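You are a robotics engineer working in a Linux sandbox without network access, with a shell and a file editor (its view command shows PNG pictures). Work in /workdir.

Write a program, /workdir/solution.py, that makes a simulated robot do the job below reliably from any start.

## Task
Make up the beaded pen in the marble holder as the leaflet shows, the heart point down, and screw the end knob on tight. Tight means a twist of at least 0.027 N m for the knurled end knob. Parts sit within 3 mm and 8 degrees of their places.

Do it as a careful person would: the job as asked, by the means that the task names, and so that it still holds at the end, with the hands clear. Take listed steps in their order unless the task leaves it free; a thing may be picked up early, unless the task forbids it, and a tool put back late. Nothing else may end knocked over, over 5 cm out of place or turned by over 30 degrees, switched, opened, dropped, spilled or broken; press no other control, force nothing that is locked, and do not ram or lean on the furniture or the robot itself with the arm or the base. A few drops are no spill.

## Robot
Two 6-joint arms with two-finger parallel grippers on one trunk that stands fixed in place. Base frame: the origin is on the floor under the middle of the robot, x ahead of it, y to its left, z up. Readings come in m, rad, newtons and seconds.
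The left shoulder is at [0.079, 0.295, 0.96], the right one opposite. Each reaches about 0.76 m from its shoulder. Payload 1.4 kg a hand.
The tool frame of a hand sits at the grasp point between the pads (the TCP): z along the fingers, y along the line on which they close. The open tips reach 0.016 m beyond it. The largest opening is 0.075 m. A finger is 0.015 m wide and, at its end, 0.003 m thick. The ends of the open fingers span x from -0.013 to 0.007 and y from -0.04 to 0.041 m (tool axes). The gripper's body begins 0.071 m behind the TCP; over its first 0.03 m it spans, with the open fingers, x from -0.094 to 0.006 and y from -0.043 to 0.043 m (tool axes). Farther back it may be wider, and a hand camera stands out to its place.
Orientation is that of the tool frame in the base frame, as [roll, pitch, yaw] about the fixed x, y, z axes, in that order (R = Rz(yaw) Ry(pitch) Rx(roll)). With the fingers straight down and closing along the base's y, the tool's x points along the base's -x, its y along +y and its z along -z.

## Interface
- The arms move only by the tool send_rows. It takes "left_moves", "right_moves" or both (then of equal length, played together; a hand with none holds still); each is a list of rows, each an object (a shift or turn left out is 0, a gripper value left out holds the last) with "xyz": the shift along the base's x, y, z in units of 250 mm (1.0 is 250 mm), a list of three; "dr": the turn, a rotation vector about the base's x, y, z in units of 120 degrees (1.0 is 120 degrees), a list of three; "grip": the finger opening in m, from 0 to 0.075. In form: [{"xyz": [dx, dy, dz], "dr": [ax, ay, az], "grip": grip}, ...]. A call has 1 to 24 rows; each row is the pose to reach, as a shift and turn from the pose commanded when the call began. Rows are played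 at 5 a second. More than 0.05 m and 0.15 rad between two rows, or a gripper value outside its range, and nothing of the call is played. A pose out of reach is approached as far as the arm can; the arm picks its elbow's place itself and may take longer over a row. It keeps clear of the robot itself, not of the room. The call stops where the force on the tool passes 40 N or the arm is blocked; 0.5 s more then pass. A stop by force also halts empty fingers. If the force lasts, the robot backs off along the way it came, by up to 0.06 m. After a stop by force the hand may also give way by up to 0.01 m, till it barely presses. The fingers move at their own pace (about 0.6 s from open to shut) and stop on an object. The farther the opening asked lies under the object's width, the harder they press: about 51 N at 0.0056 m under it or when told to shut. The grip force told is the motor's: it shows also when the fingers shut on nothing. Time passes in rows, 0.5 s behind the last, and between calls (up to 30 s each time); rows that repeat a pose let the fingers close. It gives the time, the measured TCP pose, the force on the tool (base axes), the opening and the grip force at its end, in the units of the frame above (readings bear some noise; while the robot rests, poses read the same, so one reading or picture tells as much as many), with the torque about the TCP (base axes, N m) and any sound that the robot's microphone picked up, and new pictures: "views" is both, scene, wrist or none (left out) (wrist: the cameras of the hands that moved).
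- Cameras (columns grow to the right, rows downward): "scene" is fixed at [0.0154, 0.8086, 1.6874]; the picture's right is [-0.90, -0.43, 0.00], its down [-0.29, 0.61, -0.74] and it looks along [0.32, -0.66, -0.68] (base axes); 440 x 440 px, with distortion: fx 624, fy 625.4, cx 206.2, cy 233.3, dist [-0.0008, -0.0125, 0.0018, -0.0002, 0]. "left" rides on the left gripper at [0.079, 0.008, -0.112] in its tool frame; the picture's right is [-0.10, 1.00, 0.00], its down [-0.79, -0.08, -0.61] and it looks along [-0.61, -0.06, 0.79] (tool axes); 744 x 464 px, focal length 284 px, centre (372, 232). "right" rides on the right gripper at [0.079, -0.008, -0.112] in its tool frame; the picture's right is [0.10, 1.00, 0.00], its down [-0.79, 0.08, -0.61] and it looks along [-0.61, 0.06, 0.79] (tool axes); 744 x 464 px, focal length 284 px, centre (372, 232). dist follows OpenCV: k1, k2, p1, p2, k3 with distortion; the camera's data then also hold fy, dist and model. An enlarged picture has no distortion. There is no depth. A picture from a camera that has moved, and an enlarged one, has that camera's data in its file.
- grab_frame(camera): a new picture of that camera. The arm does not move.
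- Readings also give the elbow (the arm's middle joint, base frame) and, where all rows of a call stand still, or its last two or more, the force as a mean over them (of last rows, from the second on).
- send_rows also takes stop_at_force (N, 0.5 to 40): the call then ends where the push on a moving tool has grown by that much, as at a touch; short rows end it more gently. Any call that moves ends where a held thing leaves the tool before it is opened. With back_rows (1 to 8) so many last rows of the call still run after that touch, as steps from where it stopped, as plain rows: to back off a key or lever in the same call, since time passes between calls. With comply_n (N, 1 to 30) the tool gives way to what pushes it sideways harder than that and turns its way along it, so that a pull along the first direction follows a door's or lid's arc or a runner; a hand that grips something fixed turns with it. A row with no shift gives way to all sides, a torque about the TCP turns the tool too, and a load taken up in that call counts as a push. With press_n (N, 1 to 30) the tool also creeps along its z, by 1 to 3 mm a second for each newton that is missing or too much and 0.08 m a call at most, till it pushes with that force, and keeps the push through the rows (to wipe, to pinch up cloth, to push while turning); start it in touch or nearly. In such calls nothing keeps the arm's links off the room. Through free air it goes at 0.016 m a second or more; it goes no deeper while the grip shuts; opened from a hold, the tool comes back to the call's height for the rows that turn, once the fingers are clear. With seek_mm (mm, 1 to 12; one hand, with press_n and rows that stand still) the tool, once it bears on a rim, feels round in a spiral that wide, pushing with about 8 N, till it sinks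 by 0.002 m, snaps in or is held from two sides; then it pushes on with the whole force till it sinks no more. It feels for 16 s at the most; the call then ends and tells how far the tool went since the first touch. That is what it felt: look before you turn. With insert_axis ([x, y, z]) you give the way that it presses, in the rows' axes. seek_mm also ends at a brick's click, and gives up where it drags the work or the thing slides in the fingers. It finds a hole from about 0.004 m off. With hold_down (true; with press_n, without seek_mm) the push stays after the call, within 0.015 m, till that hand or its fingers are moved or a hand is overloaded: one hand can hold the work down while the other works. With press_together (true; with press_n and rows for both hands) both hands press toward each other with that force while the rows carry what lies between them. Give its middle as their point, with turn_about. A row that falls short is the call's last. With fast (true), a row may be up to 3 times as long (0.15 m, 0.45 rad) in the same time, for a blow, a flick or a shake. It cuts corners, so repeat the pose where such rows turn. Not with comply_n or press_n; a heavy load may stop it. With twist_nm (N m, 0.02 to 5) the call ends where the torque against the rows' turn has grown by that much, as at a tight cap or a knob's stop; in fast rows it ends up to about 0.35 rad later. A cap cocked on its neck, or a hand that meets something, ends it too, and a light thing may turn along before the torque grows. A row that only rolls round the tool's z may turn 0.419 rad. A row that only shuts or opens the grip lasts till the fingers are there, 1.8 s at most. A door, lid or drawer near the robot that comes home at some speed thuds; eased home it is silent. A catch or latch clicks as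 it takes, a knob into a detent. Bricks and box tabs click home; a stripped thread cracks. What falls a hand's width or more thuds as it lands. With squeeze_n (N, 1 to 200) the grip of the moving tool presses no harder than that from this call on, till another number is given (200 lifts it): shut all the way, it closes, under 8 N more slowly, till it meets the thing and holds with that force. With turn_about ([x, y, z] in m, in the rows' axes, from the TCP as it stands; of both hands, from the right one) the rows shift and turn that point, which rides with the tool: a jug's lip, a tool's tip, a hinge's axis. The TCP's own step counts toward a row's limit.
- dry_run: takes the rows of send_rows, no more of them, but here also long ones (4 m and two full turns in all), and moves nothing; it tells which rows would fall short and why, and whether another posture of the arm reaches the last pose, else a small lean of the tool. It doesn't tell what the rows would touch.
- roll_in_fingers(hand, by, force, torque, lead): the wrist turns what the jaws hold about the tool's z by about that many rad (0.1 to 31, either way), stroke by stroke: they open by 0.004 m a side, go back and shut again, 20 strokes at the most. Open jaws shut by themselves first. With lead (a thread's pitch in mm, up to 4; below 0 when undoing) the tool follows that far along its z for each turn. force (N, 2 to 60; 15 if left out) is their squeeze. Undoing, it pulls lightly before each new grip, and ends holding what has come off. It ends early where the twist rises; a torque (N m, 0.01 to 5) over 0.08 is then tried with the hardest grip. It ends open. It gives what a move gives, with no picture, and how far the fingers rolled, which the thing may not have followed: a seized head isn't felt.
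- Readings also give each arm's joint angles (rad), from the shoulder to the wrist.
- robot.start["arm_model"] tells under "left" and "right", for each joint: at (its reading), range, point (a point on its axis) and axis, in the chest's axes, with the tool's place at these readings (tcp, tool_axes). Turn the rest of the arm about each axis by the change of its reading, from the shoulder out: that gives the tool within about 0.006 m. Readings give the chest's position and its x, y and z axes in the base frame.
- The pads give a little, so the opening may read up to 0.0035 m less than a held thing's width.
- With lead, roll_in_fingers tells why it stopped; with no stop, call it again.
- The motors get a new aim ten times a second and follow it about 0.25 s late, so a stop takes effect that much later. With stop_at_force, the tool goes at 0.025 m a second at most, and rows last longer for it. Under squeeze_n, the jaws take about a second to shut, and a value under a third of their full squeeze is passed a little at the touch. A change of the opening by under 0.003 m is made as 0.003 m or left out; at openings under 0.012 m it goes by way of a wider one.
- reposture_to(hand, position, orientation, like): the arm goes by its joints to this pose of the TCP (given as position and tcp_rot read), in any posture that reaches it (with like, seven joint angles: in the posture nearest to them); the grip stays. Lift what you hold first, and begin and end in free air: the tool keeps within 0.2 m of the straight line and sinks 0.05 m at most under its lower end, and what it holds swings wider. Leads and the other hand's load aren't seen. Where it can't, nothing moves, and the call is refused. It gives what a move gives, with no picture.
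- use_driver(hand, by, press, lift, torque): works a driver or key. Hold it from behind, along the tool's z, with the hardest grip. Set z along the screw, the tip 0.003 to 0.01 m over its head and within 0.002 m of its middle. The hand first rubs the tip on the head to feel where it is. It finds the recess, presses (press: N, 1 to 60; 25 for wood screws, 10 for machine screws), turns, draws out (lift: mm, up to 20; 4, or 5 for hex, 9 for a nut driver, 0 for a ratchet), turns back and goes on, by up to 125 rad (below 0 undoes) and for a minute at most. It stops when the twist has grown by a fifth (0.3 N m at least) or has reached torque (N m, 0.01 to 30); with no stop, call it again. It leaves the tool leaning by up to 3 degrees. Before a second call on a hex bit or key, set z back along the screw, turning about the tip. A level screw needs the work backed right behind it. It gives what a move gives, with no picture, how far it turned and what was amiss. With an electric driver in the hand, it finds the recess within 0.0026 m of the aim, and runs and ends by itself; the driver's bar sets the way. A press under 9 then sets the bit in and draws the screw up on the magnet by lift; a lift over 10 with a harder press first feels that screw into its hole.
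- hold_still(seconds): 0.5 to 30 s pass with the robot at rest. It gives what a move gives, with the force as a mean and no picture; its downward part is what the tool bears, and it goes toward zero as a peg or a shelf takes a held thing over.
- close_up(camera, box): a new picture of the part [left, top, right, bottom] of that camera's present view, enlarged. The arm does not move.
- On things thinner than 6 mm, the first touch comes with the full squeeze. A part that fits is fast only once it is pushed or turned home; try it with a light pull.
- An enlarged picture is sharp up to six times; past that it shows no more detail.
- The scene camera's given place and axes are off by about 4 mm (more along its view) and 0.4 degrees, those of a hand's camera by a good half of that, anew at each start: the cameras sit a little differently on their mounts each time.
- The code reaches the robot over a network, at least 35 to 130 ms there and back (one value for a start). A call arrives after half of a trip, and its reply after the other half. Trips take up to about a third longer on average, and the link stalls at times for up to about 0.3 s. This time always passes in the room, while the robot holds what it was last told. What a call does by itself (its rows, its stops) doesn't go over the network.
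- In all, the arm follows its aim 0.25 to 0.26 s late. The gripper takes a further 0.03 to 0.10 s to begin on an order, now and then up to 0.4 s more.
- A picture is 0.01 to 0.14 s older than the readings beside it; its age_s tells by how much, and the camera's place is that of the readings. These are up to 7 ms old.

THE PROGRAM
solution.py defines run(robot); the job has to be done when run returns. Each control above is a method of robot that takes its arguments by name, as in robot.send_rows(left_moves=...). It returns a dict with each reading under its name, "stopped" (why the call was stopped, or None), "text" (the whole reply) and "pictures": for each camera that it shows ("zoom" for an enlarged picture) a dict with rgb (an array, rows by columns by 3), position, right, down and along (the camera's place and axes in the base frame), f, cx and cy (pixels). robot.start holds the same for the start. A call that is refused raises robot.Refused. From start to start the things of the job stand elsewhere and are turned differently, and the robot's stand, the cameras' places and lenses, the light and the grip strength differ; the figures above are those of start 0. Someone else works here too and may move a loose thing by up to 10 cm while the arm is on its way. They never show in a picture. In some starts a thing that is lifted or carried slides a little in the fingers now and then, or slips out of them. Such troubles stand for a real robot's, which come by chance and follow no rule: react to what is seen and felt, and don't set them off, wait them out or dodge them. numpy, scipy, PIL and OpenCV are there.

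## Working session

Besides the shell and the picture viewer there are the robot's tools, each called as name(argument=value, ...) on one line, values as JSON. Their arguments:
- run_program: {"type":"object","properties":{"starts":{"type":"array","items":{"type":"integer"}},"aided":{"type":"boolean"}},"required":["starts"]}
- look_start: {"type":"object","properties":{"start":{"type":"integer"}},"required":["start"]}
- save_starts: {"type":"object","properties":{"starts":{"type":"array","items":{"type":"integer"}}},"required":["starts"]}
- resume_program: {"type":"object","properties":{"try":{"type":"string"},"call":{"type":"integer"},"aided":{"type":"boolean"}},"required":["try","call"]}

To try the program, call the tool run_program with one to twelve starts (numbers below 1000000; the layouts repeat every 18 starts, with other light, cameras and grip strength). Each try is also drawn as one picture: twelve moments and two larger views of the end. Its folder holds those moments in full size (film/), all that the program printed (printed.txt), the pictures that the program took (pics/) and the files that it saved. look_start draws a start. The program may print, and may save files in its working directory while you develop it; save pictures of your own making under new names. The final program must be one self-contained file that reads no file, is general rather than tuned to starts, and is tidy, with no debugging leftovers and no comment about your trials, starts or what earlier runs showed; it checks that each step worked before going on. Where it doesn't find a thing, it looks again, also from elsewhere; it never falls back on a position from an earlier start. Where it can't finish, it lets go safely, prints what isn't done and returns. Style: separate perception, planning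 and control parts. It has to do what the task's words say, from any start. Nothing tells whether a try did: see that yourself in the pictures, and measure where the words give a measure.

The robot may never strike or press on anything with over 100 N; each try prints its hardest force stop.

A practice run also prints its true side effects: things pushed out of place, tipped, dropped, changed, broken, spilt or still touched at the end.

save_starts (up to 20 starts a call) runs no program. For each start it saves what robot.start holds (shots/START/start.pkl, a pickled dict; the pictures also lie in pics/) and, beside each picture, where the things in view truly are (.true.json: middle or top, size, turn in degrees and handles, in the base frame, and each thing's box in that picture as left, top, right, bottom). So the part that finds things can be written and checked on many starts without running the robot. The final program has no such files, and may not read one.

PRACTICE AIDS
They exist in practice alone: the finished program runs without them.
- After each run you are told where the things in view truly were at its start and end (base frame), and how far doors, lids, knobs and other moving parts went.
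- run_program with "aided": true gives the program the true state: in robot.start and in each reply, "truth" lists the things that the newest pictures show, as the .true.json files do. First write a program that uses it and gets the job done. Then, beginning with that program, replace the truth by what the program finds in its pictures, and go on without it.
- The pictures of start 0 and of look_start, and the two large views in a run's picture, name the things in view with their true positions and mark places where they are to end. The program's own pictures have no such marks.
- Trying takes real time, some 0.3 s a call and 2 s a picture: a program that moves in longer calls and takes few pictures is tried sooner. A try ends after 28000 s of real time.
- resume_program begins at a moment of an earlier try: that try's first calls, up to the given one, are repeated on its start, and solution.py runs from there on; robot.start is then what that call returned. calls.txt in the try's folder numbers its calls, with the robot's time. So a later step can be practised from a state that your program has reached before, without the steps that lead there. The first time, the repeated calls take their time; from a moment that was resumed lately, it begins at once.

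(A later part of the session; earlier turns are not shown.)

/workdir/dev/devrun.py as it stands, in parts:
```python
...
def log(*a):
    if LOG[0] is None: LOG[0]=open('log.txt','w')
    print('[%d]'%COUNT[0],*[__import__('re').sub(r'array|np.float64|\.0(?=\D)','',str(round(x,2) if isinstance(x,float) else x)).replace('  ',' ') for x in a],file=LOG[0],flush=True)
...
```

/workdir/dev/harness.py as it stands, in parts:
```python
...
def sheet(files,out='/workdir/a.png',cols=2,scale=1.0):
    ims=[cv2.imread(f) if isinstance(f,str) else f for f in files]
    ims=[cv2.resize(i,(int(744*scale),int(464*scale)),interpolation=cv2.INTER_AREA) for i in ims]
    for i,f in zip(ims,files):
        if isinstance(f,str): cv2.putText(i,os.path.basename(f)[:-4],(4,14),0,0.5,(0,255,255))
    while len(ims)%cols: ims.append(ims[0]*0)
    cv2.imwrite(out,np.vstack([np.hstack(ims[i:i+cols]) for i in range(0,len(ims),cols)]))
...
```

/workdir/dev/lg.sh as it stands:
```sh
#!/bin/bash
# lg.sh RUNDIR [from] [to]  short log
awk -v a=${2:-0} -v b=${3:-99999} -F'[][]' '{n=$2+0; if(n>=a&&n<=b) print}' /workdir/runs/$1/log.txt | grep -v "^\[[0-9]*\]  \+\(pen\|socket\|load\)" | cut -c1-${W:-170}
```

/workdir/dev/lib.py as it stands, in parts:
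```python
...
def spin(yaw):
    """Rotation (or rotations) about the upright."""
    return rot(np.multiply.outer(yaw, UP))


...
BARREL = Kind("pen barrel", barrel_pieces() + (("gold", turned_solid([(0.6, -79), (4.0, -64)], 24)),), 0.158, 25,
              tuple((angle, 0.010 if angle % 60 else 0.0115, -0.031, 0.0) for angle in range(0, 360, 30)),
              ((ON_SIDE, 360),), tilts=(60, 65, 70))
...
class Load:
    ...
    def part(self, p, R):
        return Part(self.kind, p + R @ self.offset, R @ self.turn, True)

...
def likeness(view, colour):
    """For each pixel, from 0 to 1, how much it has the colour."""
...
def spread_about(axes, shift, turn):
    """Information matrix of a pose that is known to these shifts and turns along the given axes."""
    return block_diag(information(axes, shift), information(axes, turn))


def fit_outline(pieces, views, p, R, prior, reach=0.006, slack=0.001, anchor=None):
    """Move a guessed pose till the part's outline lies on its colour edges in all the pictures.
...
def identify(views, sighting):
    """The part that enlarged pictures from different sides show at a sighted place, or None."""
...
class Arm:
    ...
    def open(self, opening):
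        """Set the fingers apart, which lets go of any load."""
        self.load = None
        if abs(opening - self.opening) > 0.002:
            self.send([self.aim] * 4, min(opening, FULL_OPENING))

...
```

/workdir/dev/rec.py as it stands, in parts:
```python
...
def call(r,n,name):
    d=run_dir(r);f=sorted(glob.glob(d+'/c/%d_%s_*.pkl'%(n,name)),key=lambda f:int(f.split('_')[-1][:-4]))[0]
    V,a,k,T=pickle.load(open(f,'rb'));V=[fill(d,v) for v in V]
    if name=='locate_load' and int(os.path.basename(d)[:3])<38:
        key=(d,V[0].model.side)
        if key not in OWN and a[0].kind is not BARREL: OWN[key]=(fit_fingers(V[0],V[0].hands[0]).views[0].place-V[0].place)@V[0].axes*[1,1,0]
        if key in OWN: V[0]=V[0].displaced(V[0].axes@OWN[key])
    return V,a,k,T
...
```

run_program(starts=[225,231,233,208,219,221,216,227,217,230], aided=true)

```text
start 225: the program ran to its end; ended at 365 s after 161 calls; force stops 0; side effects: none; picture: runs/056_start225/film.png
truly, at the start (base frame, m): marble pen holder middle [0.509, 0.066, 0.762], turned 141.0 degrees; pen barrel middle [0.339, 0.14, 0.761], turned 133.0 degrees; purple bead middle [0.573, 0.068, 0.747], turned -142.0 degrees; gold spacer middle [0.378, 0.031, 0.744], turned -130.0 degrees; heart bead middle [0.492, -0.085, 0.75], turned 64.0 degrees; gold spacer middle [0.389, 0.19, 0.744], turned -96.0 degrees; green bead middle [0.446, -0.004, 0.747], turned 1.0 degrees; knurled end knob middle [0.657, -0.009, 0.748], turned 171.0 degrees; pen rest middle [0.32, 0.161, 0.75], turned -47.0 degrees; leaflet middle [0.625, 0.23, 0.883], turned -45.0 degrees; bead board middle [0.598, -0.053, 0.748], turned -45.0 degrees
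truly, at the end (base frame, m): marble pen holder middle [0.509, 0.066, 0.762], turned 141.0 degrees; pen barrel middle [0.508, 0.066, 0.827], turned 22.0 degrees; purple bead middle [0.422, 0.033, 0.747], turned -115.0 degrees; gold spacer middle [0.378, 0.031, 0.744], turned -130.0 degrees; heart bead middle [0.492, -0.085, 0.75], turned 64.0 degrees; gold spacer middle [0.389, 0.19, 0.744], turned -96.0 degrees; green bead middle [0.444, 0.049, 0.747], turned 75.0 degrees; knurled end knob middle [0.657, -0.009, 0.748], turned 171.0 degrees; pen rest middle [0.32, 0.161, 0.75], turned -47.0 degrees; leaflet middle [0.625, 0.23, 0.883], turned -45.0 degrees
Setback: the right camera has no view of the work: the holder's socket does not show
done

start 231: the program ran to its end; ended at 319 s after 140 calls; force stops 0; side effects: none; picture: runs/056_start231/film.png
truly, at the start (base frame, m): marble pen holder middle [0.567, 0.21, 0.762], turned -169.0 degrees; pen barrel middle [0.444, 0.171, 0.761], turned 84.0 degrees; purple bead middle [0.512, 0.04, 0.747], turned 115.0 degrees; gold spacer middle [0.542, 0.094, 0.744], turned -59.0 degrees; heart bead middle [0.505, 0.089, 0.75], turned -43.0 degrees; gold spacer middle [0.414, 0.02, 0.744], turned -153.0 degrees; green bead middle [0.389, -0.239, 0.747], turned 32.0 degrees; knurled end knob middle [0.372, -0.136, 0.748], turned 126.0 degrees; pen rest middle [0.447, 0.2, 0.75], turned -96.0 degrees; bead board middle [0.485, -0.11, 0.748], turned -90.0 degrees; washi dispenser middle [0.487, -0.27, 0.78], turned -90.0 degrees; leaflet middle [0.704, 0.04, 0.883], turned -90.0 degrees
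truly, at the end (base frame, m): marble pen holder middle [0.567, 0.21, 0.762], turned -169.0 degrees; pen barrel middle [0.567, 0.21, 0.827], turned -50.0 degrees; purple bead middle [0.512, 0.04, 0.747], turned 115.0 degrees; gold spacer middle [0.542, 0.094, 0.744], turned -59.0 degrees; heart bead middle [0.505, 0.089, 0.75], turned -43.0 degrees; gold spacer middle [0.414, 0.02, 0.744], turned -153.0 degrees; green bead middle [0.389, -0.239, 0.747], turned 32.0 degrees; knurled end knob middle [0.372, -0.136, 0.748], turned 126.0 degrees; purple washi roll middle [0.454, -0.573, 0.767], turned 0.0 degrees; washi dispenser middle [0.487, -0.27, 0.78], turned -90.0 degrees; pen rest middle [0.447, 0.2, 0.75], turned -96.0 degrees; roll rest middle [0.455, -0.6, 0.745], turned -90.0 degrees; green washi roll middle [0.454, -0.628, 0.767], turned 0.0 degrees; pink washi roll middle [0.544, -0.573, 0.767], turned 0.0 degrees; roll rest middle [0.545, -0.6, 0.745], turned -90.0 degrees
Setback: the right camera has no view of the work: the holder's socket does not show
done

start 233: the program ran to its end; ended at 370 s after 147 calls; force stops 0; side effects: none; picture: runs/056_start233/film.png
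truly, at the start (base frame, m): marble pen holder middle [0.303, 0.189, 0.762], turned -5.0 degrees; pen barrel middle [0.394, 0.198, 0.761], turned 79.0 degrees; purple bead middle [0.471, 0.081, 0.747], turned -162.0 degrees; gold spacer middle [0.383, -0.009, 0.744], turned 177.0 degrees; heart bead middle [0.296, 0.1, 0.75], turned 163.0 degrees; gold spacer middle [0.474, 0.043, 0.744], turned 79.0 degrees; green bead middle [0.369, 0.036, 0.747], turned -107.0 degrees; knurled end knob middle [0.312, -0.04, 0.748], turned -97.0 degrees; pen rest middle [0.4, 0.226, 0.75], turned -101.0 degrees; bead board middle [0.385, -0.11, 0.748], turned -90.0 degrees; washi dispenser middle [0.387, -0.27, 0.78], turned -90.0 degrees; leaflet middle [0.604, 0.04, 0.883], turned -90.0 degrees
truly, at the end (base frame, m): marble pen holder middle [0.303, 0.189, 0.762], turned -5.0 degrees; pen barrel middle [0.302, 0.188, 0.827], turned 55.0 degrees; purple bead middle [0.471, 0.081, 0.747], turned -162.0 degrees; gold spacer middle [0.383, -0.009, 0.744], turned 177.0 degrees; heart bead middle [0.296, 0.1, 0.75], turned 163.0 degrees; gold spacer middle [0.474, 0.043, 0.744], turned 79.0 degrees; green bead middle [0.369, 0.036, 0.747], turned -107.0 degrees; knurled end knob middle [0.312, -0.04, 0.748], turned -97.0 degrees; washi dispenser middle [0.387, -0.27, 0.78], turned -90.0 degrees; purple washi roll middle [0.354, -0.573, 0.767], turned 0.0 degrees; roll rest middle [0.355, -0.6, 0.745], turned -90.0 degrees; green washi roll middle [0.354, -0.628, 0.767], turned 0.0 degrees; pen rest middle [0.4, 0.226, 0.75], turned -101.0 degrees; pink washi roll middle [0.444, -0.573, 0.767], turned 0.0 degrees; leaflet middle [0.603, -0.4, 0.883], turned -90.0 degrees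; roll rest middle [0.445, -0.6, 0.745], turned -90.0 degrees
Setback: the left arm did not get through: out of reach
done

start 208: the program ran to its end; ended at 286 s after 128 calls; force stops 0; side effects: none; picture: runs/056_start208/film.png
truly, at the start (base frame, m): marble pen holder middle [0.32, 0.159, 0.762], turned -162.0 degrees; pen barrel middle [0.43, 0.23, 0.761], turned 113.0 degrees; purple bead middle [0.551, -0.088, 0.747], turned -9.0 degrees; gold spacer middle [0.338, -0.189, 0.744], turned 173.0 degrees; heart bead middle [0.529, -0.02, 0.75], turned -63.0 degrees; gold spacer middle [0.518, 0.125, 0.744], turned 61.0 degrees; green bead middle [0.429, 0.098, 0.747], turned 115.0 degrees; knurled end knob middle [0.517, -0.214, 0.748], turned 79.0 degrees; purple washi roll middle [0.404, -0.572, 0.767], turned 0.0 degrees; pen rest middle [0.419, 0.257, 0.75], turned -67.0 degrees; green washi roll middle [0.404, -0.627, 0.767], turned 0.0 degrees; roll rest middle [0.405, -0.6, 0.745], turned -90.0 degrees; washi dispenser middle [0.438, -0.27, 0.78], turned -90.0 degrees; roll rest middle [0.495, -0.6, 0.745], turned -90.0 degrees; bead board middle [0.435, -0.11, 0.748], turned -90.0 degrees; leaflet middle [0.654, -0.4, 0.883], turned -90.0 degrees
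truly, at the end (base frame, m): marble pen holder middle [0.32, 0.159, 0.762], turned -162.0 degrees; pen barrel middle [0.319, 0.16, 0.827], turned -101.0 degrees; purple bead middle [0.551, -0.088, 0.747], turned -9.0 degrees; gold spacer middle [0.338, -0.189, 0.744], turned 173.0 degrees; heart bead middle [0.529, -0.02, 0.75], turned -63.0 degrees; gold spacer middle [0.518, 0.125, 0.744], turned 61.0 degrees; green bead middle [0.429, 0.098, 0.747], turned 115.0 degrees; knurled end knob middle [0.517, -0.214, 0.748], turned 79.0 degrees; purple washi roll middle [0.404, -0.572, 0.767], turned 0.0 degrees; washi dispenser middle [0.438, -0.27, 0.78], turned -90.0 degrees; pen rest middle [0.419, 0.257, 0.75], turned -67.0 degrees; roll rest middle [0.405, -0.6, 0.745], turned -90.0 degrees; green washi roll middle [0.404, -0.627, 0.767], turned 0.0 degrees; pink washi roll middle [0.494, -0.573, 0.767], turned 0.0 degrees; roll rest middle [0.495, -0.6, 0.745], turned -90.0 degrees; bead board middle [0.435, -0.11, 0.748], turned -90.0 degrees
Setback: the barrel has gone down beside the holder
done

start 219: the program ran to its end; ended at 414 s after 174 calls; force stops 0; side effects: none; picture: runs/056_start219/film.png
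truly, at the start (base frame, m): marble pen holder middle [0.486, 0.095, 0.762], turned 9.0 degrees; pen barrel middle [0.421, 0.284, 0.761], turned 95.0 degrees; purple bead middle [0.57, -0.102, 0.747], turned 118.0 degrees; gold spacer middle [0.469, 0.174, 0.744], turned -113.0 degrees; heart bead middle [0.574, 0.023, 0.75], turned 65.0 degrees; gold spacer middle [0.398, 0.009, 0.744], turned 2.0 degrees; green bead middle [0.365, 0.039, 0.747], turned -165.0 degrees; knurled end knob middle [0.497, 0.216, 0.748], turned 128.0 degrees; pen rest middle [0.419, 0.313, 0.75], turned -85.0 degrees; bead board middle [0.485, -0.06, 0.748], turned -90.0 degrees; washi dispenser middle [0.487, -0.22, 0.78], turned -90.0 degrees; leaflet middle [0.704, 0.09, 0.883], turned -90.0 degrees
truly, at the end (base frame, m): marble pen holder middle [0.541, 0.127, 0.762], turned 9.0 degrees; pen barrel middle [0.54, 0.127, 0.827], turned -52.0 degrees; purple bead middle [0.57, -0.102, 0.747], turned 118.0 degrees; gold spacer middle [0.469, 0.174, 0.744], turned -113.0 degrees; heart bead middle [0.574, 0.023, 0.75], turned 65.0 degrees; gold spacer middle [0.398, 0.009, 0.744], turned 2.0 degrees; green bead middle [0.365, 0.039, 0.747], turned -165.0 degrees; knurled end knob middle [0.497, 0.216, 0.748], turned 128.0 degrees; pen rest middle [0.418, 0.313, 0.75], turned -86.0 degrees; purple washi roll middle [0.454, -0.523, 0.767], turned 0.0 degrees; green washi roll middle [0.454, -0.578, 0.767], turned 0.0 degrees; roll rest middle [0.455, -0.55, 0.745], turned -90.0 degrees; washi dispenser middle [0.487, -0.22, 0.78], turned -90.0 degrees; pink washi roll middle [0.544, -0.523, 0.767], turned 0.0 degrees; roll rest middle [0.545, -0.55, 0.745], turned -90.0 degrees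; wooden spindle middle [0.499, -0.669, 0.76], turned 0.0 degrees
Setback: the barrel has gone down beside the holder
Setback: the marble holder is not to be seen
done

start 221: the program ran to its end; ended at 350 s after 158 calls; force stops 0; side effects: none; picture: runs/056_start221/film.png
truly, at the start (base frame, m): marble pen holder middle [0.56, 0.133, 0.762], turned -148.0 degrees; pen barrel middle [0.542, 0.291, 0.761], turned 109.0 degrees; purple bead middle [0.454, 0.002, 0.747], turned -22.0 degrees; gold spacer middle [0.438, 0.06, 0.744], turned 157.0 degrees; heart bead middle [0.61, 0.271, 0.75], turned 80.0 degrees; gold spacer middle [0.458, 0.245, 0.744], turned 17.0 degrees; green bead middle [0.636, 0.032, 0.747], turned -23.0 degrees; knurled end knob middle [0.459, 0.135, 0.748], turned 33.0 degrees; washi dispenser middle [0.538, -0.17, 0.78], turned -90.0 degrees; bead board middle [0.535, -0.01, 0.748], turned -90.0 degrees; pen rest middle [0.532, 0.319, 0.75], turned -71.0 degrees
truly, at the end (base frame, m): marble pen holder middle [0.56, 0.133, 0.762], turned -148.0 degrees; pen barrel middle [0.56, 0.133, 0.827], turned -29.0 degrees; purple bead middle [0.454, 0.002, 0.747], turned -22.0 degrees; gold spacer middle [0.438, 0.06, 0.744], turned 157.0 degrees; heart bead middle [0.61, 0.271, 0.75], turned 80.0 degrees; gold spacer middle [0.458, 0.245, 0.744], turned 17.0 degrees; green bead middle [0.636, 0.032, 0.747], turned -23.0 degrees; knurled end knob middle [0.459, 0.135, 0.748], turned 33.0 degrees; purple washi roll middle [0.504, -0.472, 0.767], turned 0.0 degrees; green washi roll middle [0.504, -0.527, 0.767], turned 0.0 degrees; roll rest middle [0.505, -0.5, 0.745], turned -90.0 degrees; pen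 rest middle [0.532, 0.319, 0.75], turned -71.0 degrees; pink washi roll middle [0.594, -0.473, 0.767], turned 0.0 degrees
Setback: the barrel cannot be lined up
done

start 216: the program ran to its end; ended at 305 s after 137 calls; force stops 0; side effects: none; picture: runs/056_start216/film.png
truly, at the start (base frame, m): marble pen holder middle [0.407, 0.258, 0.762], turned -4.0 degrees; pen barrel middle [0.511, 0.178, 0.761], turned 104.0 degrees; purple bead middle [0.482, -0.141, 0.757], turned 15.0 degrees; gold spacer middle [0.397, -0.055, 0.744], turned -7.0 degrees; heart bead middle [0.437, 0.041, 0.75], turned -147.0 degrees; gold spacer middle [0.579, 0.079, 0.744], turned -62.0 degrees; green bead middle [0.388, -0.091, 0.747], turned -125.0 degrees; knurled end knob middle [0.427, 0.181, 0.748], turned -3.0 degrees; pen rest middle [0.504, 0.206, 0.75], turned -76.0 degrees; purple washi roll middle [0.454, -0.573, 0.767], turned 0.0 degrees; green washi roll middle [0.454, -0.628, 0.767], turned 0.0 degrees; roll rest middle [0.455, -0.6, 0.745], turned -90.0 degrees; washi dispenser middle [0.487, -0.27, 0.78], turned -90.0 degrees; pink washi roll middle [0.544, -0.573, 0.767], turned 0.0 degrees; roll rest middle [0.545, -0.6, 0.745], turned -90.0 degrees; bead board middle [0.479, -0.09, 0.748], turned -89.0 degrees
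truly, at the end (base frame, m): marble pen holder middle [0.407, 0.258, 0.762], turned -4.0 degrees; pen barrel middle [0.407, 0.258, 0.827], turned -67.0 degrees; purple bead middle [0.482, -0.141, 0.757], turned 15.0 degrees; gold spacer middle [0.397, -0.055, 0.744], turned -7.0 degrees; heart bead middle [0.437, 0.041, 0.75], turned -147.0 degrees; gold spacer middle [0.579, 0.079, 0.744], turned -62.0 degrees; green bead middle [0.388, -0.091, 0.747], turned -125.0 degrees; knurled end knob middle [0.427, 0.181, 0.748], turned -3.0 degrees; purple washi roll middle [0.454, -0.573, 0.767], turned 0.0 degrees; washi dispenser middle [0.487, -0.27, 0.78], turned -90.0 degrees; green washi roll middle [0.454, -0.628, 0.767], turned 0.0 degrees; roll rest middle [0.455, -0.6, 0.745], turned -90.0 degrees; pen rest middle [0.504, 0.206, 0.75], turned -76.0 degrees; pink washi roll middle [0.544, -0.573, 0.767], turned 0.0 degrees
Setback: the right camera has no view of the work: the holder is not where it stood
done

start 227: the program ran to its end; ended at 315 s after 134 calls; force stops 0; side effects: none; picture: runs/056_start227/film.png
truly, at the start (base frame, m): marble pen holder middle [0.543, -0.018, 0.762], turned 121.0 degrees; pen barrel middle [0.509, 0.14, 0.761], turned 61.0 degrees; purple bead middle [0.46, -0.103, 0.757], turned -21.0 degrees; gold spacer middle [0.439, 0.144, 0.744], turned 14.0 degrees; heart bead middle [0.413, 0.035, 0.75], turned -108.0 degrees; gold spacer middle [0.51, -0.185, 0.754], turned -74.0 degrees; green bead middle [0.402, 0.122, 0.747], turned -85.0 degrees; knurled end knob middle [0.401, -0.142, 0.748], turned -70.0 degrees; bead board middle [0.485, -0.16, 0.748], turned -90.0 degrees; pen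 rest middle [0.523, 0.166, 0.75], turned -119.0 degrees; washi dispenser middle [0.487, -0.32, 0.78], turned -90.0 degrees; leaflet middle [0.702, 0.001, 0.883], turned -91.0 degrees
truly, at the end (base frame, m): marble pen holder middle [0.543, -0.018, 0.762], turned 121.0 degrees; pen barrel middle [0.542, -0.019, 0.827], turned 0.0 degrees; purple bead middle [0.46, -0.103, 0.757], turned -21.0 degrees; gold spacer middle [0.439, 0.144, 0.744], turned 14.0 degrees; heart bead middle [0.413, 0.035, 0.75], turned -108.0 degrees; gold spacer middle [0.51, -0.185, 0.754], turned -74.0 degrees; green bead middle [0.402, 0.122, 0.747], turned -85.0 degrees; knurled end knob middle [0.401, -0.142, 0.748], turned -70.0 degrees; washi dispenser middle [0.487, -0.32, 0.78], turned -90.0 degrees; purple washi roll middle [0.454, -0.623, 0.767], turned 0.0 degrees; roll rest middle [0.455, -0.65, 0.745], turned -90.0 degrees; bead board middle [0.485, -0.16, 0.748], turned -90.0 degrees; green washi roll middle [0.454, -0.678, 0.767], turned 0.0 degrees; pink washi roll middle [0.544, -0.623, 0.767], turned 0.0 degrees; pen rest middle [0.523, 0.166, 0.75], turned -120.0 degrees
Setback: the holder is not where it stood
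done

start 217: the program ran to its end; ended at 277 s after 118 calls; force stops 0; side effects: none; picture: runs/056_start217/film.png
truly, at the start (base frame, m): marble pen holder middle [0.517, 0.098, 0.762], turned 15.0 degrees; pen barrel middle [0.489, 0.246, 0.761], turned 102.0 degrees; purple bead middle [0.566, -0.082, 0.747], turned -27.0 degrees; gold spacer middle [0.376, -0.008, 0.744], turned 122.0 degrees; heart bead middle [0.391, 0.267, 0.75], turned -131.0 degrees; gold spacer middle [0.581, -0.122, 0.744], turned -163.0 degrees; green bead middle [0.415, 0.162, 0.747], turned 51.0 degrees; knurled end knob middle [0.596, 0.056, 0.748], turned 157.0 degrees; bead board middle [0.485, -0.06, 0.748], turned -90.0 degrees; washi dispenser middle [0.488, -0.22, 0.78], turned -90.0 degrees; pen rest middle [0.483, 0.275, 0.75], turned -78.0 degrees
truly, at the end (base frame, m): marble pen holder middle [0.517, 0.098, 0.762], turned 15.0 degrees; pen barrel middle [0.516, 0.098, 0.827], turned -45.0 degrees; purple bead middle [0.566, -0.082, 0.747], turned -27.0 degrees; gold spacer middle [0.376, -0.008, 0.744], turned 122.0 degrees; heart bead middle [0.391, 0.267, 0.75], turned -131.0 degrees; gold spacer middle [0.581, -0.122, 0.744], turned -163.0 degrees; green bead middle [0.415, 0.162, 0.747], turned 51.0 degrees; knurled end knob middle [0.596, 0.056, 0.748], turned 157.0 degrees; purple washi roll middle [0.454, -0.522, 0.767], turned 0.0 degrees; green washi roll middle [0.454, -0.577, 0.767], turned 0.0 degrees; roll rest middle [0.455, -0.55, 0.745], turned -90.0 degrees; pen rest middle [0.483, 0.275, 0.75], turned -78.0 degrees; washi dispenser middle [0.488, -0.22, 0.78], turned -90.0 degrees; pink washi roll middle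 [0.544, -0.523, 0.767], turned 0.0 degrees; roll rest middle [0.545, -0.55, 0.745], turned -90.0 degrees; wooden spindle middle [0.499, -0.669, 0.76], turned 0.0 degrees
Setback: the pen barrel cannot be brought to its place as it is held
done

start 230: the program ran to its end; ended at 850 s after 337 calls; force stops 0; side effects: none; picture: runs/056_start230/film.png
truly, at the start (base frame, m): marble pen holder middle [0.418, 0.195, 0.762], turned 114.0 degrees; pen barrel middle [0.512, 0.34, 0.761], turned 88.0 degrees; purple bead middle [0.556, -0.022, 0.747], turned -31.0 degrees; gold spacer middle [0.445, 0.318, 0.744], turned 98.0 degrees; heart bead middle [0.538, 0.218, 0.75], turned -3.0 degrees; gold spacer middle [0.539, 0.173, 0.744], turned -80.0 degrees; green bead middle [0.499, 0.206, 0.747], turned -156.0 degrees; knurled end knob middle [0.383, -0.074, 0.748], turned 58.0 degrees; bead board middle [0.496, 0.03, 0.748], turned -103.0 degrees; washi dispenser middle [0.487, -0.12, 0.78], turned -90.0 degrees; pen rest middle [0.514, 0.369, 0.75], turned -92.0 degrees; leaflet middle [0.668, 0.223, 0.883], turned -96.0 degrees
truly, at the end (base frame, m): marble pen holder middle [0.434, 0.246, 0.762], turned 116.0 degrees; pen barrel middle [0.435, 0.248, 0.827], turned 56.0 degrees; purple bead middle [0.556, -0.022, 0.747], turned -31.0 degrees; gold spacer middle [0.445, 0.318, 0.744], turned 98.0 degrees; heart bead middle [0.538, 0.218, 0.75], turned -3.0 degrees; gold spacer middle [0.539, 0.173, 0.744], turned -80.0 degrees; green bead middle [0.499, 0.206, 0.747], turned -156.0 degrees; knurled end knob middle [0.383, -0.074, 0.748], turned 58.0 degrees; purple washi roll middle [0.454, -0.423, 0.767], turned 0.0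 degrees; green washi roll middle [0.454, -0.478, 0.767], turned 0.0 degrees; roll rest middle [0.455, -0.45, 0.745], turned -90.0 degrees; pen rest middle [0.512, 0.369, 0.75], turned -92.0 degrees; pink washi roll middle [0.544, -0.423, 0.767], turned 0.0 degrees; wooden spindle middle [0.499, -0.569, 0.76], turned 0.0 degrees; roll rest middle [0.545, -0.45, 0.745], turned -90.0 degrees; spindle rest middle [0.5, -0.575, 0.745], turned -90.0 degrees
Setback: the holder's socket does not show
Setback: the pen barrel is not where it lay
Setback: the left camera has no view of the work: the holder's socket does not show
Setback: the marble holder is not to be seen
done
```

```bash
cd /workdir && for d in runs/056_*; do echo == $d; grep "INJECT\|tip shows\|moved holder\|SETBACK\|scene table" $d/log.txt | grep -v "socket does not show$" | cut -c1-130; done; W=180 dev/lg.sh 056_start230 | head -70
```

```text
== runs/056_start208
[50] scene table 735.0 holder [320. 160. 779.] pen False walls 1 blocks 12 [('pen', 420, 256, 757), ('pen', 394, -280, 757), ('pur
[72] INJECT holder shift [ 53.3 -34.9  0. ]
[94]  tip shows [93, 94] True [0.92, 0.81]
[94] SETBACK the barrel has gone down beside the holder
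[103]  moved holder [97, 99, 101, 103] [320. 162. 779.2] [[0.32, 0.159, 0.762]]
[119]  tip shows [118, 119] False [0, 0]
== runs/056_start216
[50] scene table 735.0 holder [408. 258. 779.] pen False walls 1 blocks 12 [('pen', 504, 210, 757), ('pen', 450, -276, 757), ('pur
[80] INJECT holder shift [ 62.4 -15.  0. ]
[99] SETBACK the holder is not where it stood
[99] SETBACK the right camera has no view of the work: the holder is not where it stood
[112]  moved holder [101, 103, 106, 108, 110, 112] [410. 260. 778.6] [[0.407, 0.258, 0.762]]
[128]  tip shows [127, 128] False [0, 0]
== runs/056_start217
[50] scene table 735.0 holder [518. 102. 779.] pen False walls 1 blocks 11 [('pen', 484, 280, 757), ('pen', 636, 172, 757), ('pur'
[76] INJECT holder shift [40.1 91.4 0. ]
[76] SETBACK the pen barrel cannot be brought to its place as it is held
[91]  moved holder [78, 80, 83, 85, 87, 89, 91] [518. 102. 779.] [[0.517, 0.098, 0.762]]
[108]  tip shows [107, 108] False [0, 0]
== runs/056_start219
[50] scene table 735.0 holder [482. 100. 779.] pen False walls 1 blocks 12 [('pen', 414, 316, 757), ('pen', 442, -226, 757), ('pur
[75] INJECT holder shift [-98.2 11.1  0. ]
[88]  tip shows [87, 88] True [0.8, 0.65]
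[88] SETBACK the barrel has gone down beside the holder
[104] SETBACK the marble holder is not to be seen
[139] scene table 735.0 holder [536. 130. 779.] pen False walls 1 blocks 12 [('pen', 442, -226, 757), ('pen', 210, -98, 757), ('pu
[165]  tip shows [164, 165] False [0, 0]
== runs/056_start221
[50] scene table 732.0 holder [560. 134. 776.] pen False walls 1 blocks 11 [('pen', 534, 320, 754), ('pen', 684, 214, 754), ('pur'
[77] INJECT holder shift [ 13.3 -57.4  0. ]
[112] SETBACK the barrel cannot be lined up
[130]  moved holder [115, 117, 120, 122, 124, 126, 128, 130] [560. 132. 776.] [[0.56, 0.133, 0.762]]
[149]  tip shows [148, 149] False [0, 0]
== runs/056_start225
[50] scene table 731.0 holder [504. 72. 775.] pen False walls 1 blocks 11 [('pen', 316, 166, 753), ('pen', 514, 242, 753), ('pur',
[105] INJECT holder shift [-41.7 -50.7  0. ]
[135]  moved holder [126, 128, 131, 133, 135] [502.  70. 775.5] [[0.509, 0.066, 0.762]]
[153]  tip shows [152, 153] False [0, 0]
== runs/056_start227
[50] scene table 727.0 holder [542. -20. 771.] pen False walls 1 blocks 11 [('pen', 524, 164, 749), ('pen', 444, -338, 749), ('pur
[72] INJECT holder shift [13.4 42.2 0. ]
[93] SETBACK the holder is not where it stood
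[110]  moved holder [96, 98, 101, 103, 105, 107, 110] [542. -20. 771.6] [[0.543, -0.018, 0.762]]
[125]  tip shows [124, 125] False [0, 0]
== runs/056_start230
[51] scene table 735.0 holder [408. 194. 779.] pen False walls 2 blocks 13 [('pen', 502, 368, 757), ('pen', 520, -418, 757), ('pur
[90] scene table 735.0 holder [424. 246. 779.] pen False walls 2 blocks 13 [('pen', 502, 370, 757), ('pen', 594, 304, 757), ('pur'
[175] SETBACK the pen barrel is not where it lay
[216] scene table 735.0 holder [424. 246. 779.] pen False walls 2 blocks 13 [('pen', 398, -204, 742), ('pen', 436, -128, 757), ('p
[251] INJECT holder shift [ -3.7 -32.1  0. ]
[270] SETBACK the marble holder is not to be seen
[306] scene table 735.0 holder [424. 246. 779.] pen False walls 2 blocks 13 [('pen', 534, -446, 742), ('pen', 592, 302, 757), ('pu
[328]  tip shows [327, 328] False [0, 0]
== runs/056_start231
[50] scene table 735.0 holder [568. 212. 779.] pen False walls 1 blocks 12 [('pen', 450, 204, 757), ('pen', 448, -282, 757), ('pur
[73] INJECT holder shift [-20.  24.8  0. ]
[89] SETBACK the holder is not where it stood
[110]  moved holder [95, 97, 100, 102, 104, 106, 108, 110] [568. 212. 779.4] [[0.567, 0.21, 0.762]]
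[131]  tip shows [130, 131] False [0, 0]
== runs/056_start233
[50] scene table 735.0 holder [292. 190. 779.] pen False walls 1 blocks 11 [('pen', 388, 226, 757), ('pen', 524, 116, 757), ('pur'
[113] INJECT holder shift [ 51. -46.4  0. ]
[117] SETBACK the left arm did not get through: out of reach
[124]  moved holder [119, 121, 124] [294. 192. 779.1] [[0.303, 0.189, 0.762]]
[138]  tip shows [137, 138] False [0, 0]
[25] mount left [(([-1.6, -0.2, -4.1]), 0.98), (([-1.6, -0.3, -3.9]), 0.88), (([-1.6, -0.4, -3.8]), 0.79), (([-1.6, -0.3, -4. ]), 0.96), (([-1.6, -0.5, -3.7]), 0.89)]
[49] mount right [(([-1.2, 0.2, 2.9]), 0.89), (([-1.2, 0.1, 3.2]), 0.85), (([-1.2, 0.2, 3. ]), 0.77), (([-1.2, 0.3, 3. ]), 0.93), (([-1.2, 0.2, 2.9]), 0.93)]
[51] calib 0.24
[51] scene table 735.0 holder [408. 194. 779.] pen False walls 2 blocks 13 [('pen', 502, 368, 757), ('pen', 520, -418, 757), ('pur', 546, -22, 742), ('pur', 434, -432, 757), ('gre'
[56] SETBACK the holder's socket does not show
[90] scene table 735.0 holder [424. 246. 779.] pen False walls 2 blocks 13 [('pen', 502, 370, 757), ('pen', 594, 304, 757), ('pur', 544, -22, 742), ('pur', 434, -432, 757), ('gre',
[98] identify [96, 98] green bead [488. 204. 742.] -> green bead [488.9 203.4 741.7] ax[0. 0.] yaw0 T-off [-10.1 -2.6 -5.3] yaw -156 tilt 0 [1, 1]
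[103] identify [101, 103] heart bead [526. 218. 742.] -> heart bead [528.6 217.1 744.5] ax[0. 0.] yaw-2 T-off [-9.4 -0.9 -5.5] yaw -3 tilt 0 [0.98, 1]
[107] identify [105, 107] end knob [436. 318. 737.] -> gold spacer [434.9 317. 740.5] ax[0. 0.] yaw0 T-off [-10.1 -1.  -3.5] yaw 98 tilt 0 [0.98, 0.88]
[107] ---- step 0 real 231s cpu 45s
[112] identify [109, 112] pen barrel [502. 370. 757.] -> pen barrel [502. 339.7 756.5] axlying -92/0 yaw-92 T-off [-10.  -0.3 -4.5] yaw 88 tilt 90 [0.9, 0.73]
[112] PICK pen barrel l yaw 87 tilt-15 lean 0 hold-104 w11.5 o24 gz18 c0.21
[119]  relocate [109, 112, 119] [-0.5 -0.5 -0.1] pen barrel [501.5 339.2 756.5] axlying -92/0 yaw-90 T-off [-10.5 -0.8 -4.5] yaw 88 tilt 90 [0.92, 0.6, 0.9]
[128]  shut 25 11.0 at [502.6 372.4 764.5]
[129] picked opening 11.0
[129] PUT DOWN [401.9 91.3 753. ]
[143] identify [141, 143] pen barrel [403.2 94.5 745.8] -> pen barrel [421.9 117.6 742.2] axlying 55/0 yaw141 T-off [-10.1 -0.4 -3.8] yaw 146 tilt 90 [0.63, 0.5]
[143] PICK pen barrel r yaw 55 tilt 19 lean 0 hold109 w11.5 o24 gz23.6 c0.11
[151]  relocate [141, 143, 151] [ 0.9 -0.4 -0. ] pen barrel [422.8 117.1 742.2] axlying 56/0 yaw125 T-off [-9.2 -0.9 -3.8] yaw 146 tilt 90 [0.64, 0.51, 0.52]
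[160]  shut 25 9.3 at [404.1 90.3 756.2]
[161] picked opening 9.3
[161] PUT DOWN [ 392.7 -201.5 753.9]
[171] identify [169, 171] pen barrel [ 395.2 -202.9 742.4] -> pen barrel [ 420.7 -217.2 738.6] axlying -34/0 yaw56 T-off [-7.3 -1.2 -6.4] yaw 146 tilt 90 [0.37, 0.67]
[171] PICK pen barrel r yaw -34 tilt-25 lean 0 hold 65 w10 o22 gz-0.1 c0.48
[175]  relocate [169, 171, 175] None None [0.31, 0.69, 0.31]
[175] SETBACK the pen barrel is not where it lay
[216] scene table 735.0 holder [424. 246. 779.] pen False walls 2 blocks 13 [('pen', 398, -204, 742), ('pen', 436, -128, 757), ('pur', 546, -22, 742), ('pur', 432, -430, 757), ('gr
[226] identify [223, 226] green bead [492. 208. 737.] -> green bead [488.8 205.9 743.1] ax[0. 0.] yaw0 T-off [-10.2 -0.1 -3.9] yaw -156 tilt 0 [1, 1]
[231] identify [228, 231] heart bead [528. 218. 742.] -> heart bead [528.1 216.4 745.4] ax[0. 0.] yaw-2 T-off [-9.9 -1.6 -4.6] yaw -3 tilt 0 [1, 0.99]
[235] identify [233, 235] end knob [436. 318. 737.] -> gold spacer [434.8 317.8 740.1] ax[0. 0.] yaw0 T-off [-10.2 -0.2 -3.9] yaw 98 tilt 0 [0.87, 1]
[235] ---- step 0 real 386s cpu 79s
[240] identify [238, 240] pen barrel [ 398. -204. 742.] -> pen barrel [ 421. -217.8 739.4] axlying -33/0 yaw-33 T-off [-7. -1.8 -5.6] yaw 146 tilt 90 [0.71, 0.46]
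[240] PICK pen barrel r yaw -33 tilt-29 lean 0 hold 59 w11.5 o24 gz-1.7 c1.01
[244]  relocate [238, 240, 244] [-1.9 -1.2 1.4] pen barrel [ 419.1 -219.  740.8] axlying -34/0 yaw155 T-off [-8.9 -3. -4.2] yaw 146 tilt 90 [0.72, 0.44, 0.45]
[250]  shut 25 10.2 at [ 402. -205. 755.]
[251] picked opening 10.2
[251] ---- step 0 real 403s cpu 82s
[251] INJECT holder shift [ -3.7 -32.1  0. ]
[256] SETBACK the holder's socket does not show
[259] SETBACK the holder's socket does not show
[262] SETBACK the holder's socket does not show
[265] SETBACK the holder's socket does not show
[268] SETBACK the holder's socket does not show
[268] SETBACK the left camera has no view of the work: the holder's socket does not show
[270] SETBACK the marble holder is not to be seen
[306] scene table 735.0 holder [424. 246. 779.] pen False walls 2 blocks 13 [('pen', 534, -446, 742), ('pen', 592, 302, 757), ('pur', 546, -22, 742), ('pur', 438, -422, 747), ('gre
[310] ---- step 0 real 487s cpu 101s
[310] ---- step 0 real 487s cpu 101s
[316]  => across, along [ 1.5 32.1]
[316]  watcher dist 328.2 elev 37.8 az diff -98.0 worker yaw 87.3
[320]  => across, along [1.9 8.7]
[323]  => across, along [ 3.3 -19. ]
[326]  => across, along [ 3.3 -21.8]
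[328]  tip shows [327, 328] False [0, 0]
[333] ---- step 1 real 517s cpu 109s
[337] Traceback (most recent call last):
 File "/workdir/dev/devrun.py", line 100, in go
  j.run()
  ~~~~~^^
 File "/workdir/dev/lib.py", line 2426, in run
  self.place(ORDER[self.placed])
  ~~~~~~~~~~^^^^^^^^^^^^^^^^^^^^
 File "/workdir/dev/lib.py", line 2594, in place
  worker = self.fetch(kind)
 File "/workdir/dev/devrun.py", line 20, in g
  r=f(*a,**k)
 File "solution.py", line 24, in fetch
  j.crew.withdraw();raise Done('barrel placed')
           ^^^^^^^^^^^^^^^^^^^^^^^^^^^
<run_path>.run.<locals>.Done: barrel placed
```

```bash
cd /workdir && export OMP_NUM_THREADS=1 && S=0.66 C=3 python3 dev/rec.py 56.230 171:id 175:re 240:id 244:re
```

```text
(no output)
```

View /workdir/a.png

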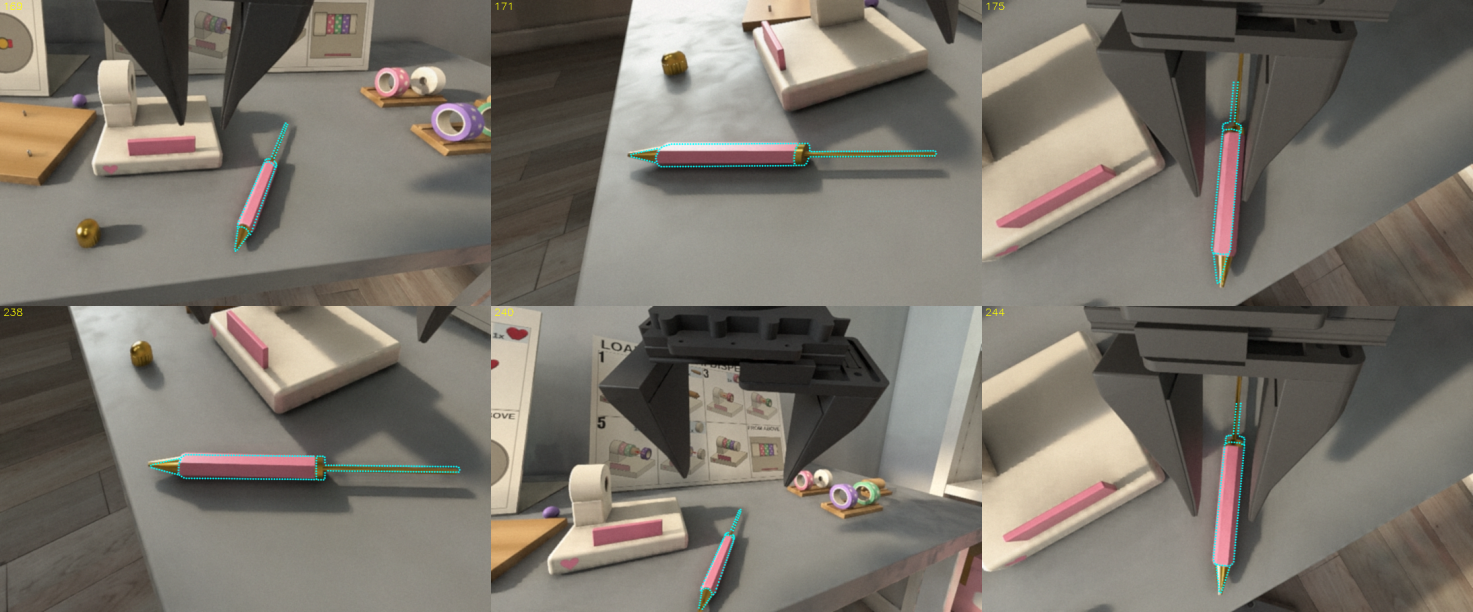

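```bash
cd /workdir && export OMP_NUM_THREADS=1 && cat > dev/br1.py <<'EOF'
from rec import *
import lib
np.set_printoptions(precision=2,suppress=True,linewidth=200)
def tryit(V,part):
    out=[]
    for roll in (0,10,20,30,40,50):
        prior = spread_about(np.eye(3), 0.006, [0.015, 0.015, 0.05])
        fit = fit_outline(BARREL.pieces, V, part.p, part.R@spin(np.radians(roll)), prior, reach=0.010, slack=0.0005)
        out.append('%.2f/%.2f'%tuple(fit.supports))
    return out
for d in sorted(glob.glob('/workdir/runs/05[026]_start*'))+sorted(glob.glob('/workdir/runs/048_start*')):
    r='%d.%s'%(int(os.path.basename(d)[:3]),d.split('start')[-1])
    if not os.path.exists(d+'/log.txt'): continue
    for l in open(d+'/log.txt'):
        if 'identify' in l and '-> pen barrel' in l:
            n=int(l[1:l.index(']')]);z=float(l.split('-> pen barrel [')[1].split(']')[0].split()[2])
            if z>750 and r[:2]!='56': continue
            V,a,k,T=call(r,n,'identify');p=identify(V,*a)
            print(r,n,z,tryit(V,p),flush=True)
EOF
cd dev && PYTHONPATH=.:$PYTHONPATH python3 br1.py; cat > br2.py <<'EOF'
from rec import *
ims=[]
for n,name in ((171,'identify'),(175,'relocate')):
    V,a,k,T=call('56.230',n,name)
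    for v in (V if name=='identify' else V[-1:]):
        im=np.dstack([0*likeness(v,'pink'),likeness(v,'gold'),likeness(v,'pink')])
        ims.append(up((im*255).astype(np.uint8)))
sheet(ims,scale=0.66,cols=3)
EOF
PYTHONPATH=.:$PYTHONPATH python3 br2.py
```

```text
50.215 88 740.8 ['0.50/0.73', '0.73/0.63', '0.69/0.55', '0.70/0.58', '0.53/0.66', '0.49/0.74']
50.215 114 739.5 ['0.44/0.72', '0.48/0.68', '0.44/0.57', '0.38/0.61', '0.35/0.65', '0.40/0.71']
50.215 133 739.2 ['0.58/0.71', '0.56/0.67', '0.54/0.57', '0.50/0.56', '0.48/0.66', '0.55/0.73']
50.215 203 739.1 ['0.39/0.72', '0.37/0.59', '0.35/0.68', '0.38/0.72', '0.62/0.71', '0.62/0.72']
50.215 225 739.6 ['0.42/0.44', '0.43/0.53', '0.42/0.51', '0.43/0.49', '0.42/0.40', '0.42/0.42']
50.215 248 737.5 ['0.46/0.52', '0.45/0.59', '0.44/0.61', '0.29/0.56', '0.41/0.53', '0.44/0.49']
50.215 273 735.7 ['0.52/0.67', '0.37/0.69', '0.41/0.71', '0.39/0.71', '0.43/0.67', '0.44/0.60']
50.215 348 738.4 ['0.55/0.57', '0.69/0.63', '0.78/0.62', '0.79/0.62', '0.78/0.60', '0.69/0.47']
50.215 370 738.7 ['0.53/0.60', '0.52/0.58', '0.50/0.54', '0.47/0.58', '0.46/0.61', '0.50/0.62']
50.215 394 739.2 ['0.43/0.68', '0.44/0.53', '0.33/0.65', '0.44/0.90', '0.43/0.93', '0.43/0.94']
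50.215 423 739.7 ['0.54/0.53', '0.62/0.50', '0.88/0.52', '0.86/0.53', '0.86/0.55', '0.60/0.56']
50.215 499 739.6 ['0.59/0.90', '0.61/0.95', '0.52/0.86', '0.36/0.62', '0.32/0.58', '0.46/0.70']
50.233 96 738.7 ['0.44/0.75', '0.57/0.71', '0.55/0.55', '0.55/0.55', '0.41/0.73', '0.43/0.74']
52.225 193 737.6 ['0.51/0.78', '0.55/0.70', '0.79/0.67', '0.79/0.69', '0.79/0.72', '0.52/0.80']
52.225 215 740.0 ['0.94/0.56', '0.93/0.47', '0.94/0.49', '0.68/0.61', '0.56/0.68', '0.93/0.63']
52.225 283 740.7 ['0.53/0.62', '0.88/0.61', '0.88/0.59', '0.91/0.56', '0.90/0.54', '0.84/0.54']
52.231 152 745.0 ['0.59/0.43', '0.66/0.37', '0.70/0.57', '0.69/0.75', '0.69/0.75', '0.68/0.75']
52.231 172 743.4 ['0.61/0.96', '0.63/0.93', '0.66/0.94', '0.59/0.69', '0.63/0.94', '0.50/0.94']
52.231 214 743.6 ['0.70/0.83', '0.90/0.83', '0.93/0.97', '0.94/0.94', '0.93/0.97', '0.92/0.97']
56.208 59 757.8 ['0.93/0.74', '0.94/0.73', '0.94/0.50', '0.90/0.49', '0.95/0.67', '0.95/0.73']
56.216 67 752.9 ['0.93/0.74', '0.94/0.47', '0.93/0.44', '0.94/0.43', '0.94/0.50', '0.93/0.74']
56.217 64 756.5 ['0.74/0.77', '0.89/0.74', '0.89/0.74', '0.89/0.72', '0.88/0.90', '0.84/0.91']
56.219 65 756.3 ['0.96/0.65', '0.75/0.75', '0.92/0.75', '0.91/0.74', '0.92/0.63', '0.92/0.56']
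56.221 65 753.8 ['0.82/0.82', '0.81/0.72', '0.85/0.83', '0.80/0.81', '0.79/0.80', '0.58/0.80']
56.225 93 757.3 ['0.90/0.67', '0.71/0.42', '0.89/0.38', '0.93/0.39', '0.95/0.54', '0.93/0.67']
56.227 61 752.0 ['0.65/0.82', '0.67/0.86', '0.89/0.87', '0.89/0.88', '0.90/0.89', '0.89/0.91']
56.230 112 756.5 ['0.91/0.64', '0.93/0.59', '0.93/0.56', '0.93/0.60', '0.94/0.61', '0.92/0.65']
56.230 143 742.2 ['0.64/0.51', '0.71/0.60', '0.76/0.67', '0.78/0.66', '0.74/0.66', '0.67/0.62']
56.230 171 738.6 ['0.35/0.66', '0.30/0.70', '0.42/0.69', '0.43/0.71', '0.52/0.62', '0.46/0.57']
56.230 240 739.4 ['0.72/0.49', '0.70/0.47', '0.74/0.45', '0.76/0.45', '0.89/0.39', '0.87/0.34']
56.231 58 757.7 ['0.74/0.92', '0.96/0.68', '0.95/0.58', '0.93/0.71', '0.96/0.92', '0.95/0.94']
56.233 66 753.9 ['0.80/0.82', '0.77/0.75', '0.92/0.68', '0.95/0.61', '0.94/0.62', '0.94/0.73']
56.233 97 743.1 ['0.80/0.58', '0.77/0.57', '0.78/0.51', '0.66/0.50', '0.72/0.58', '0.81/0.56']
```

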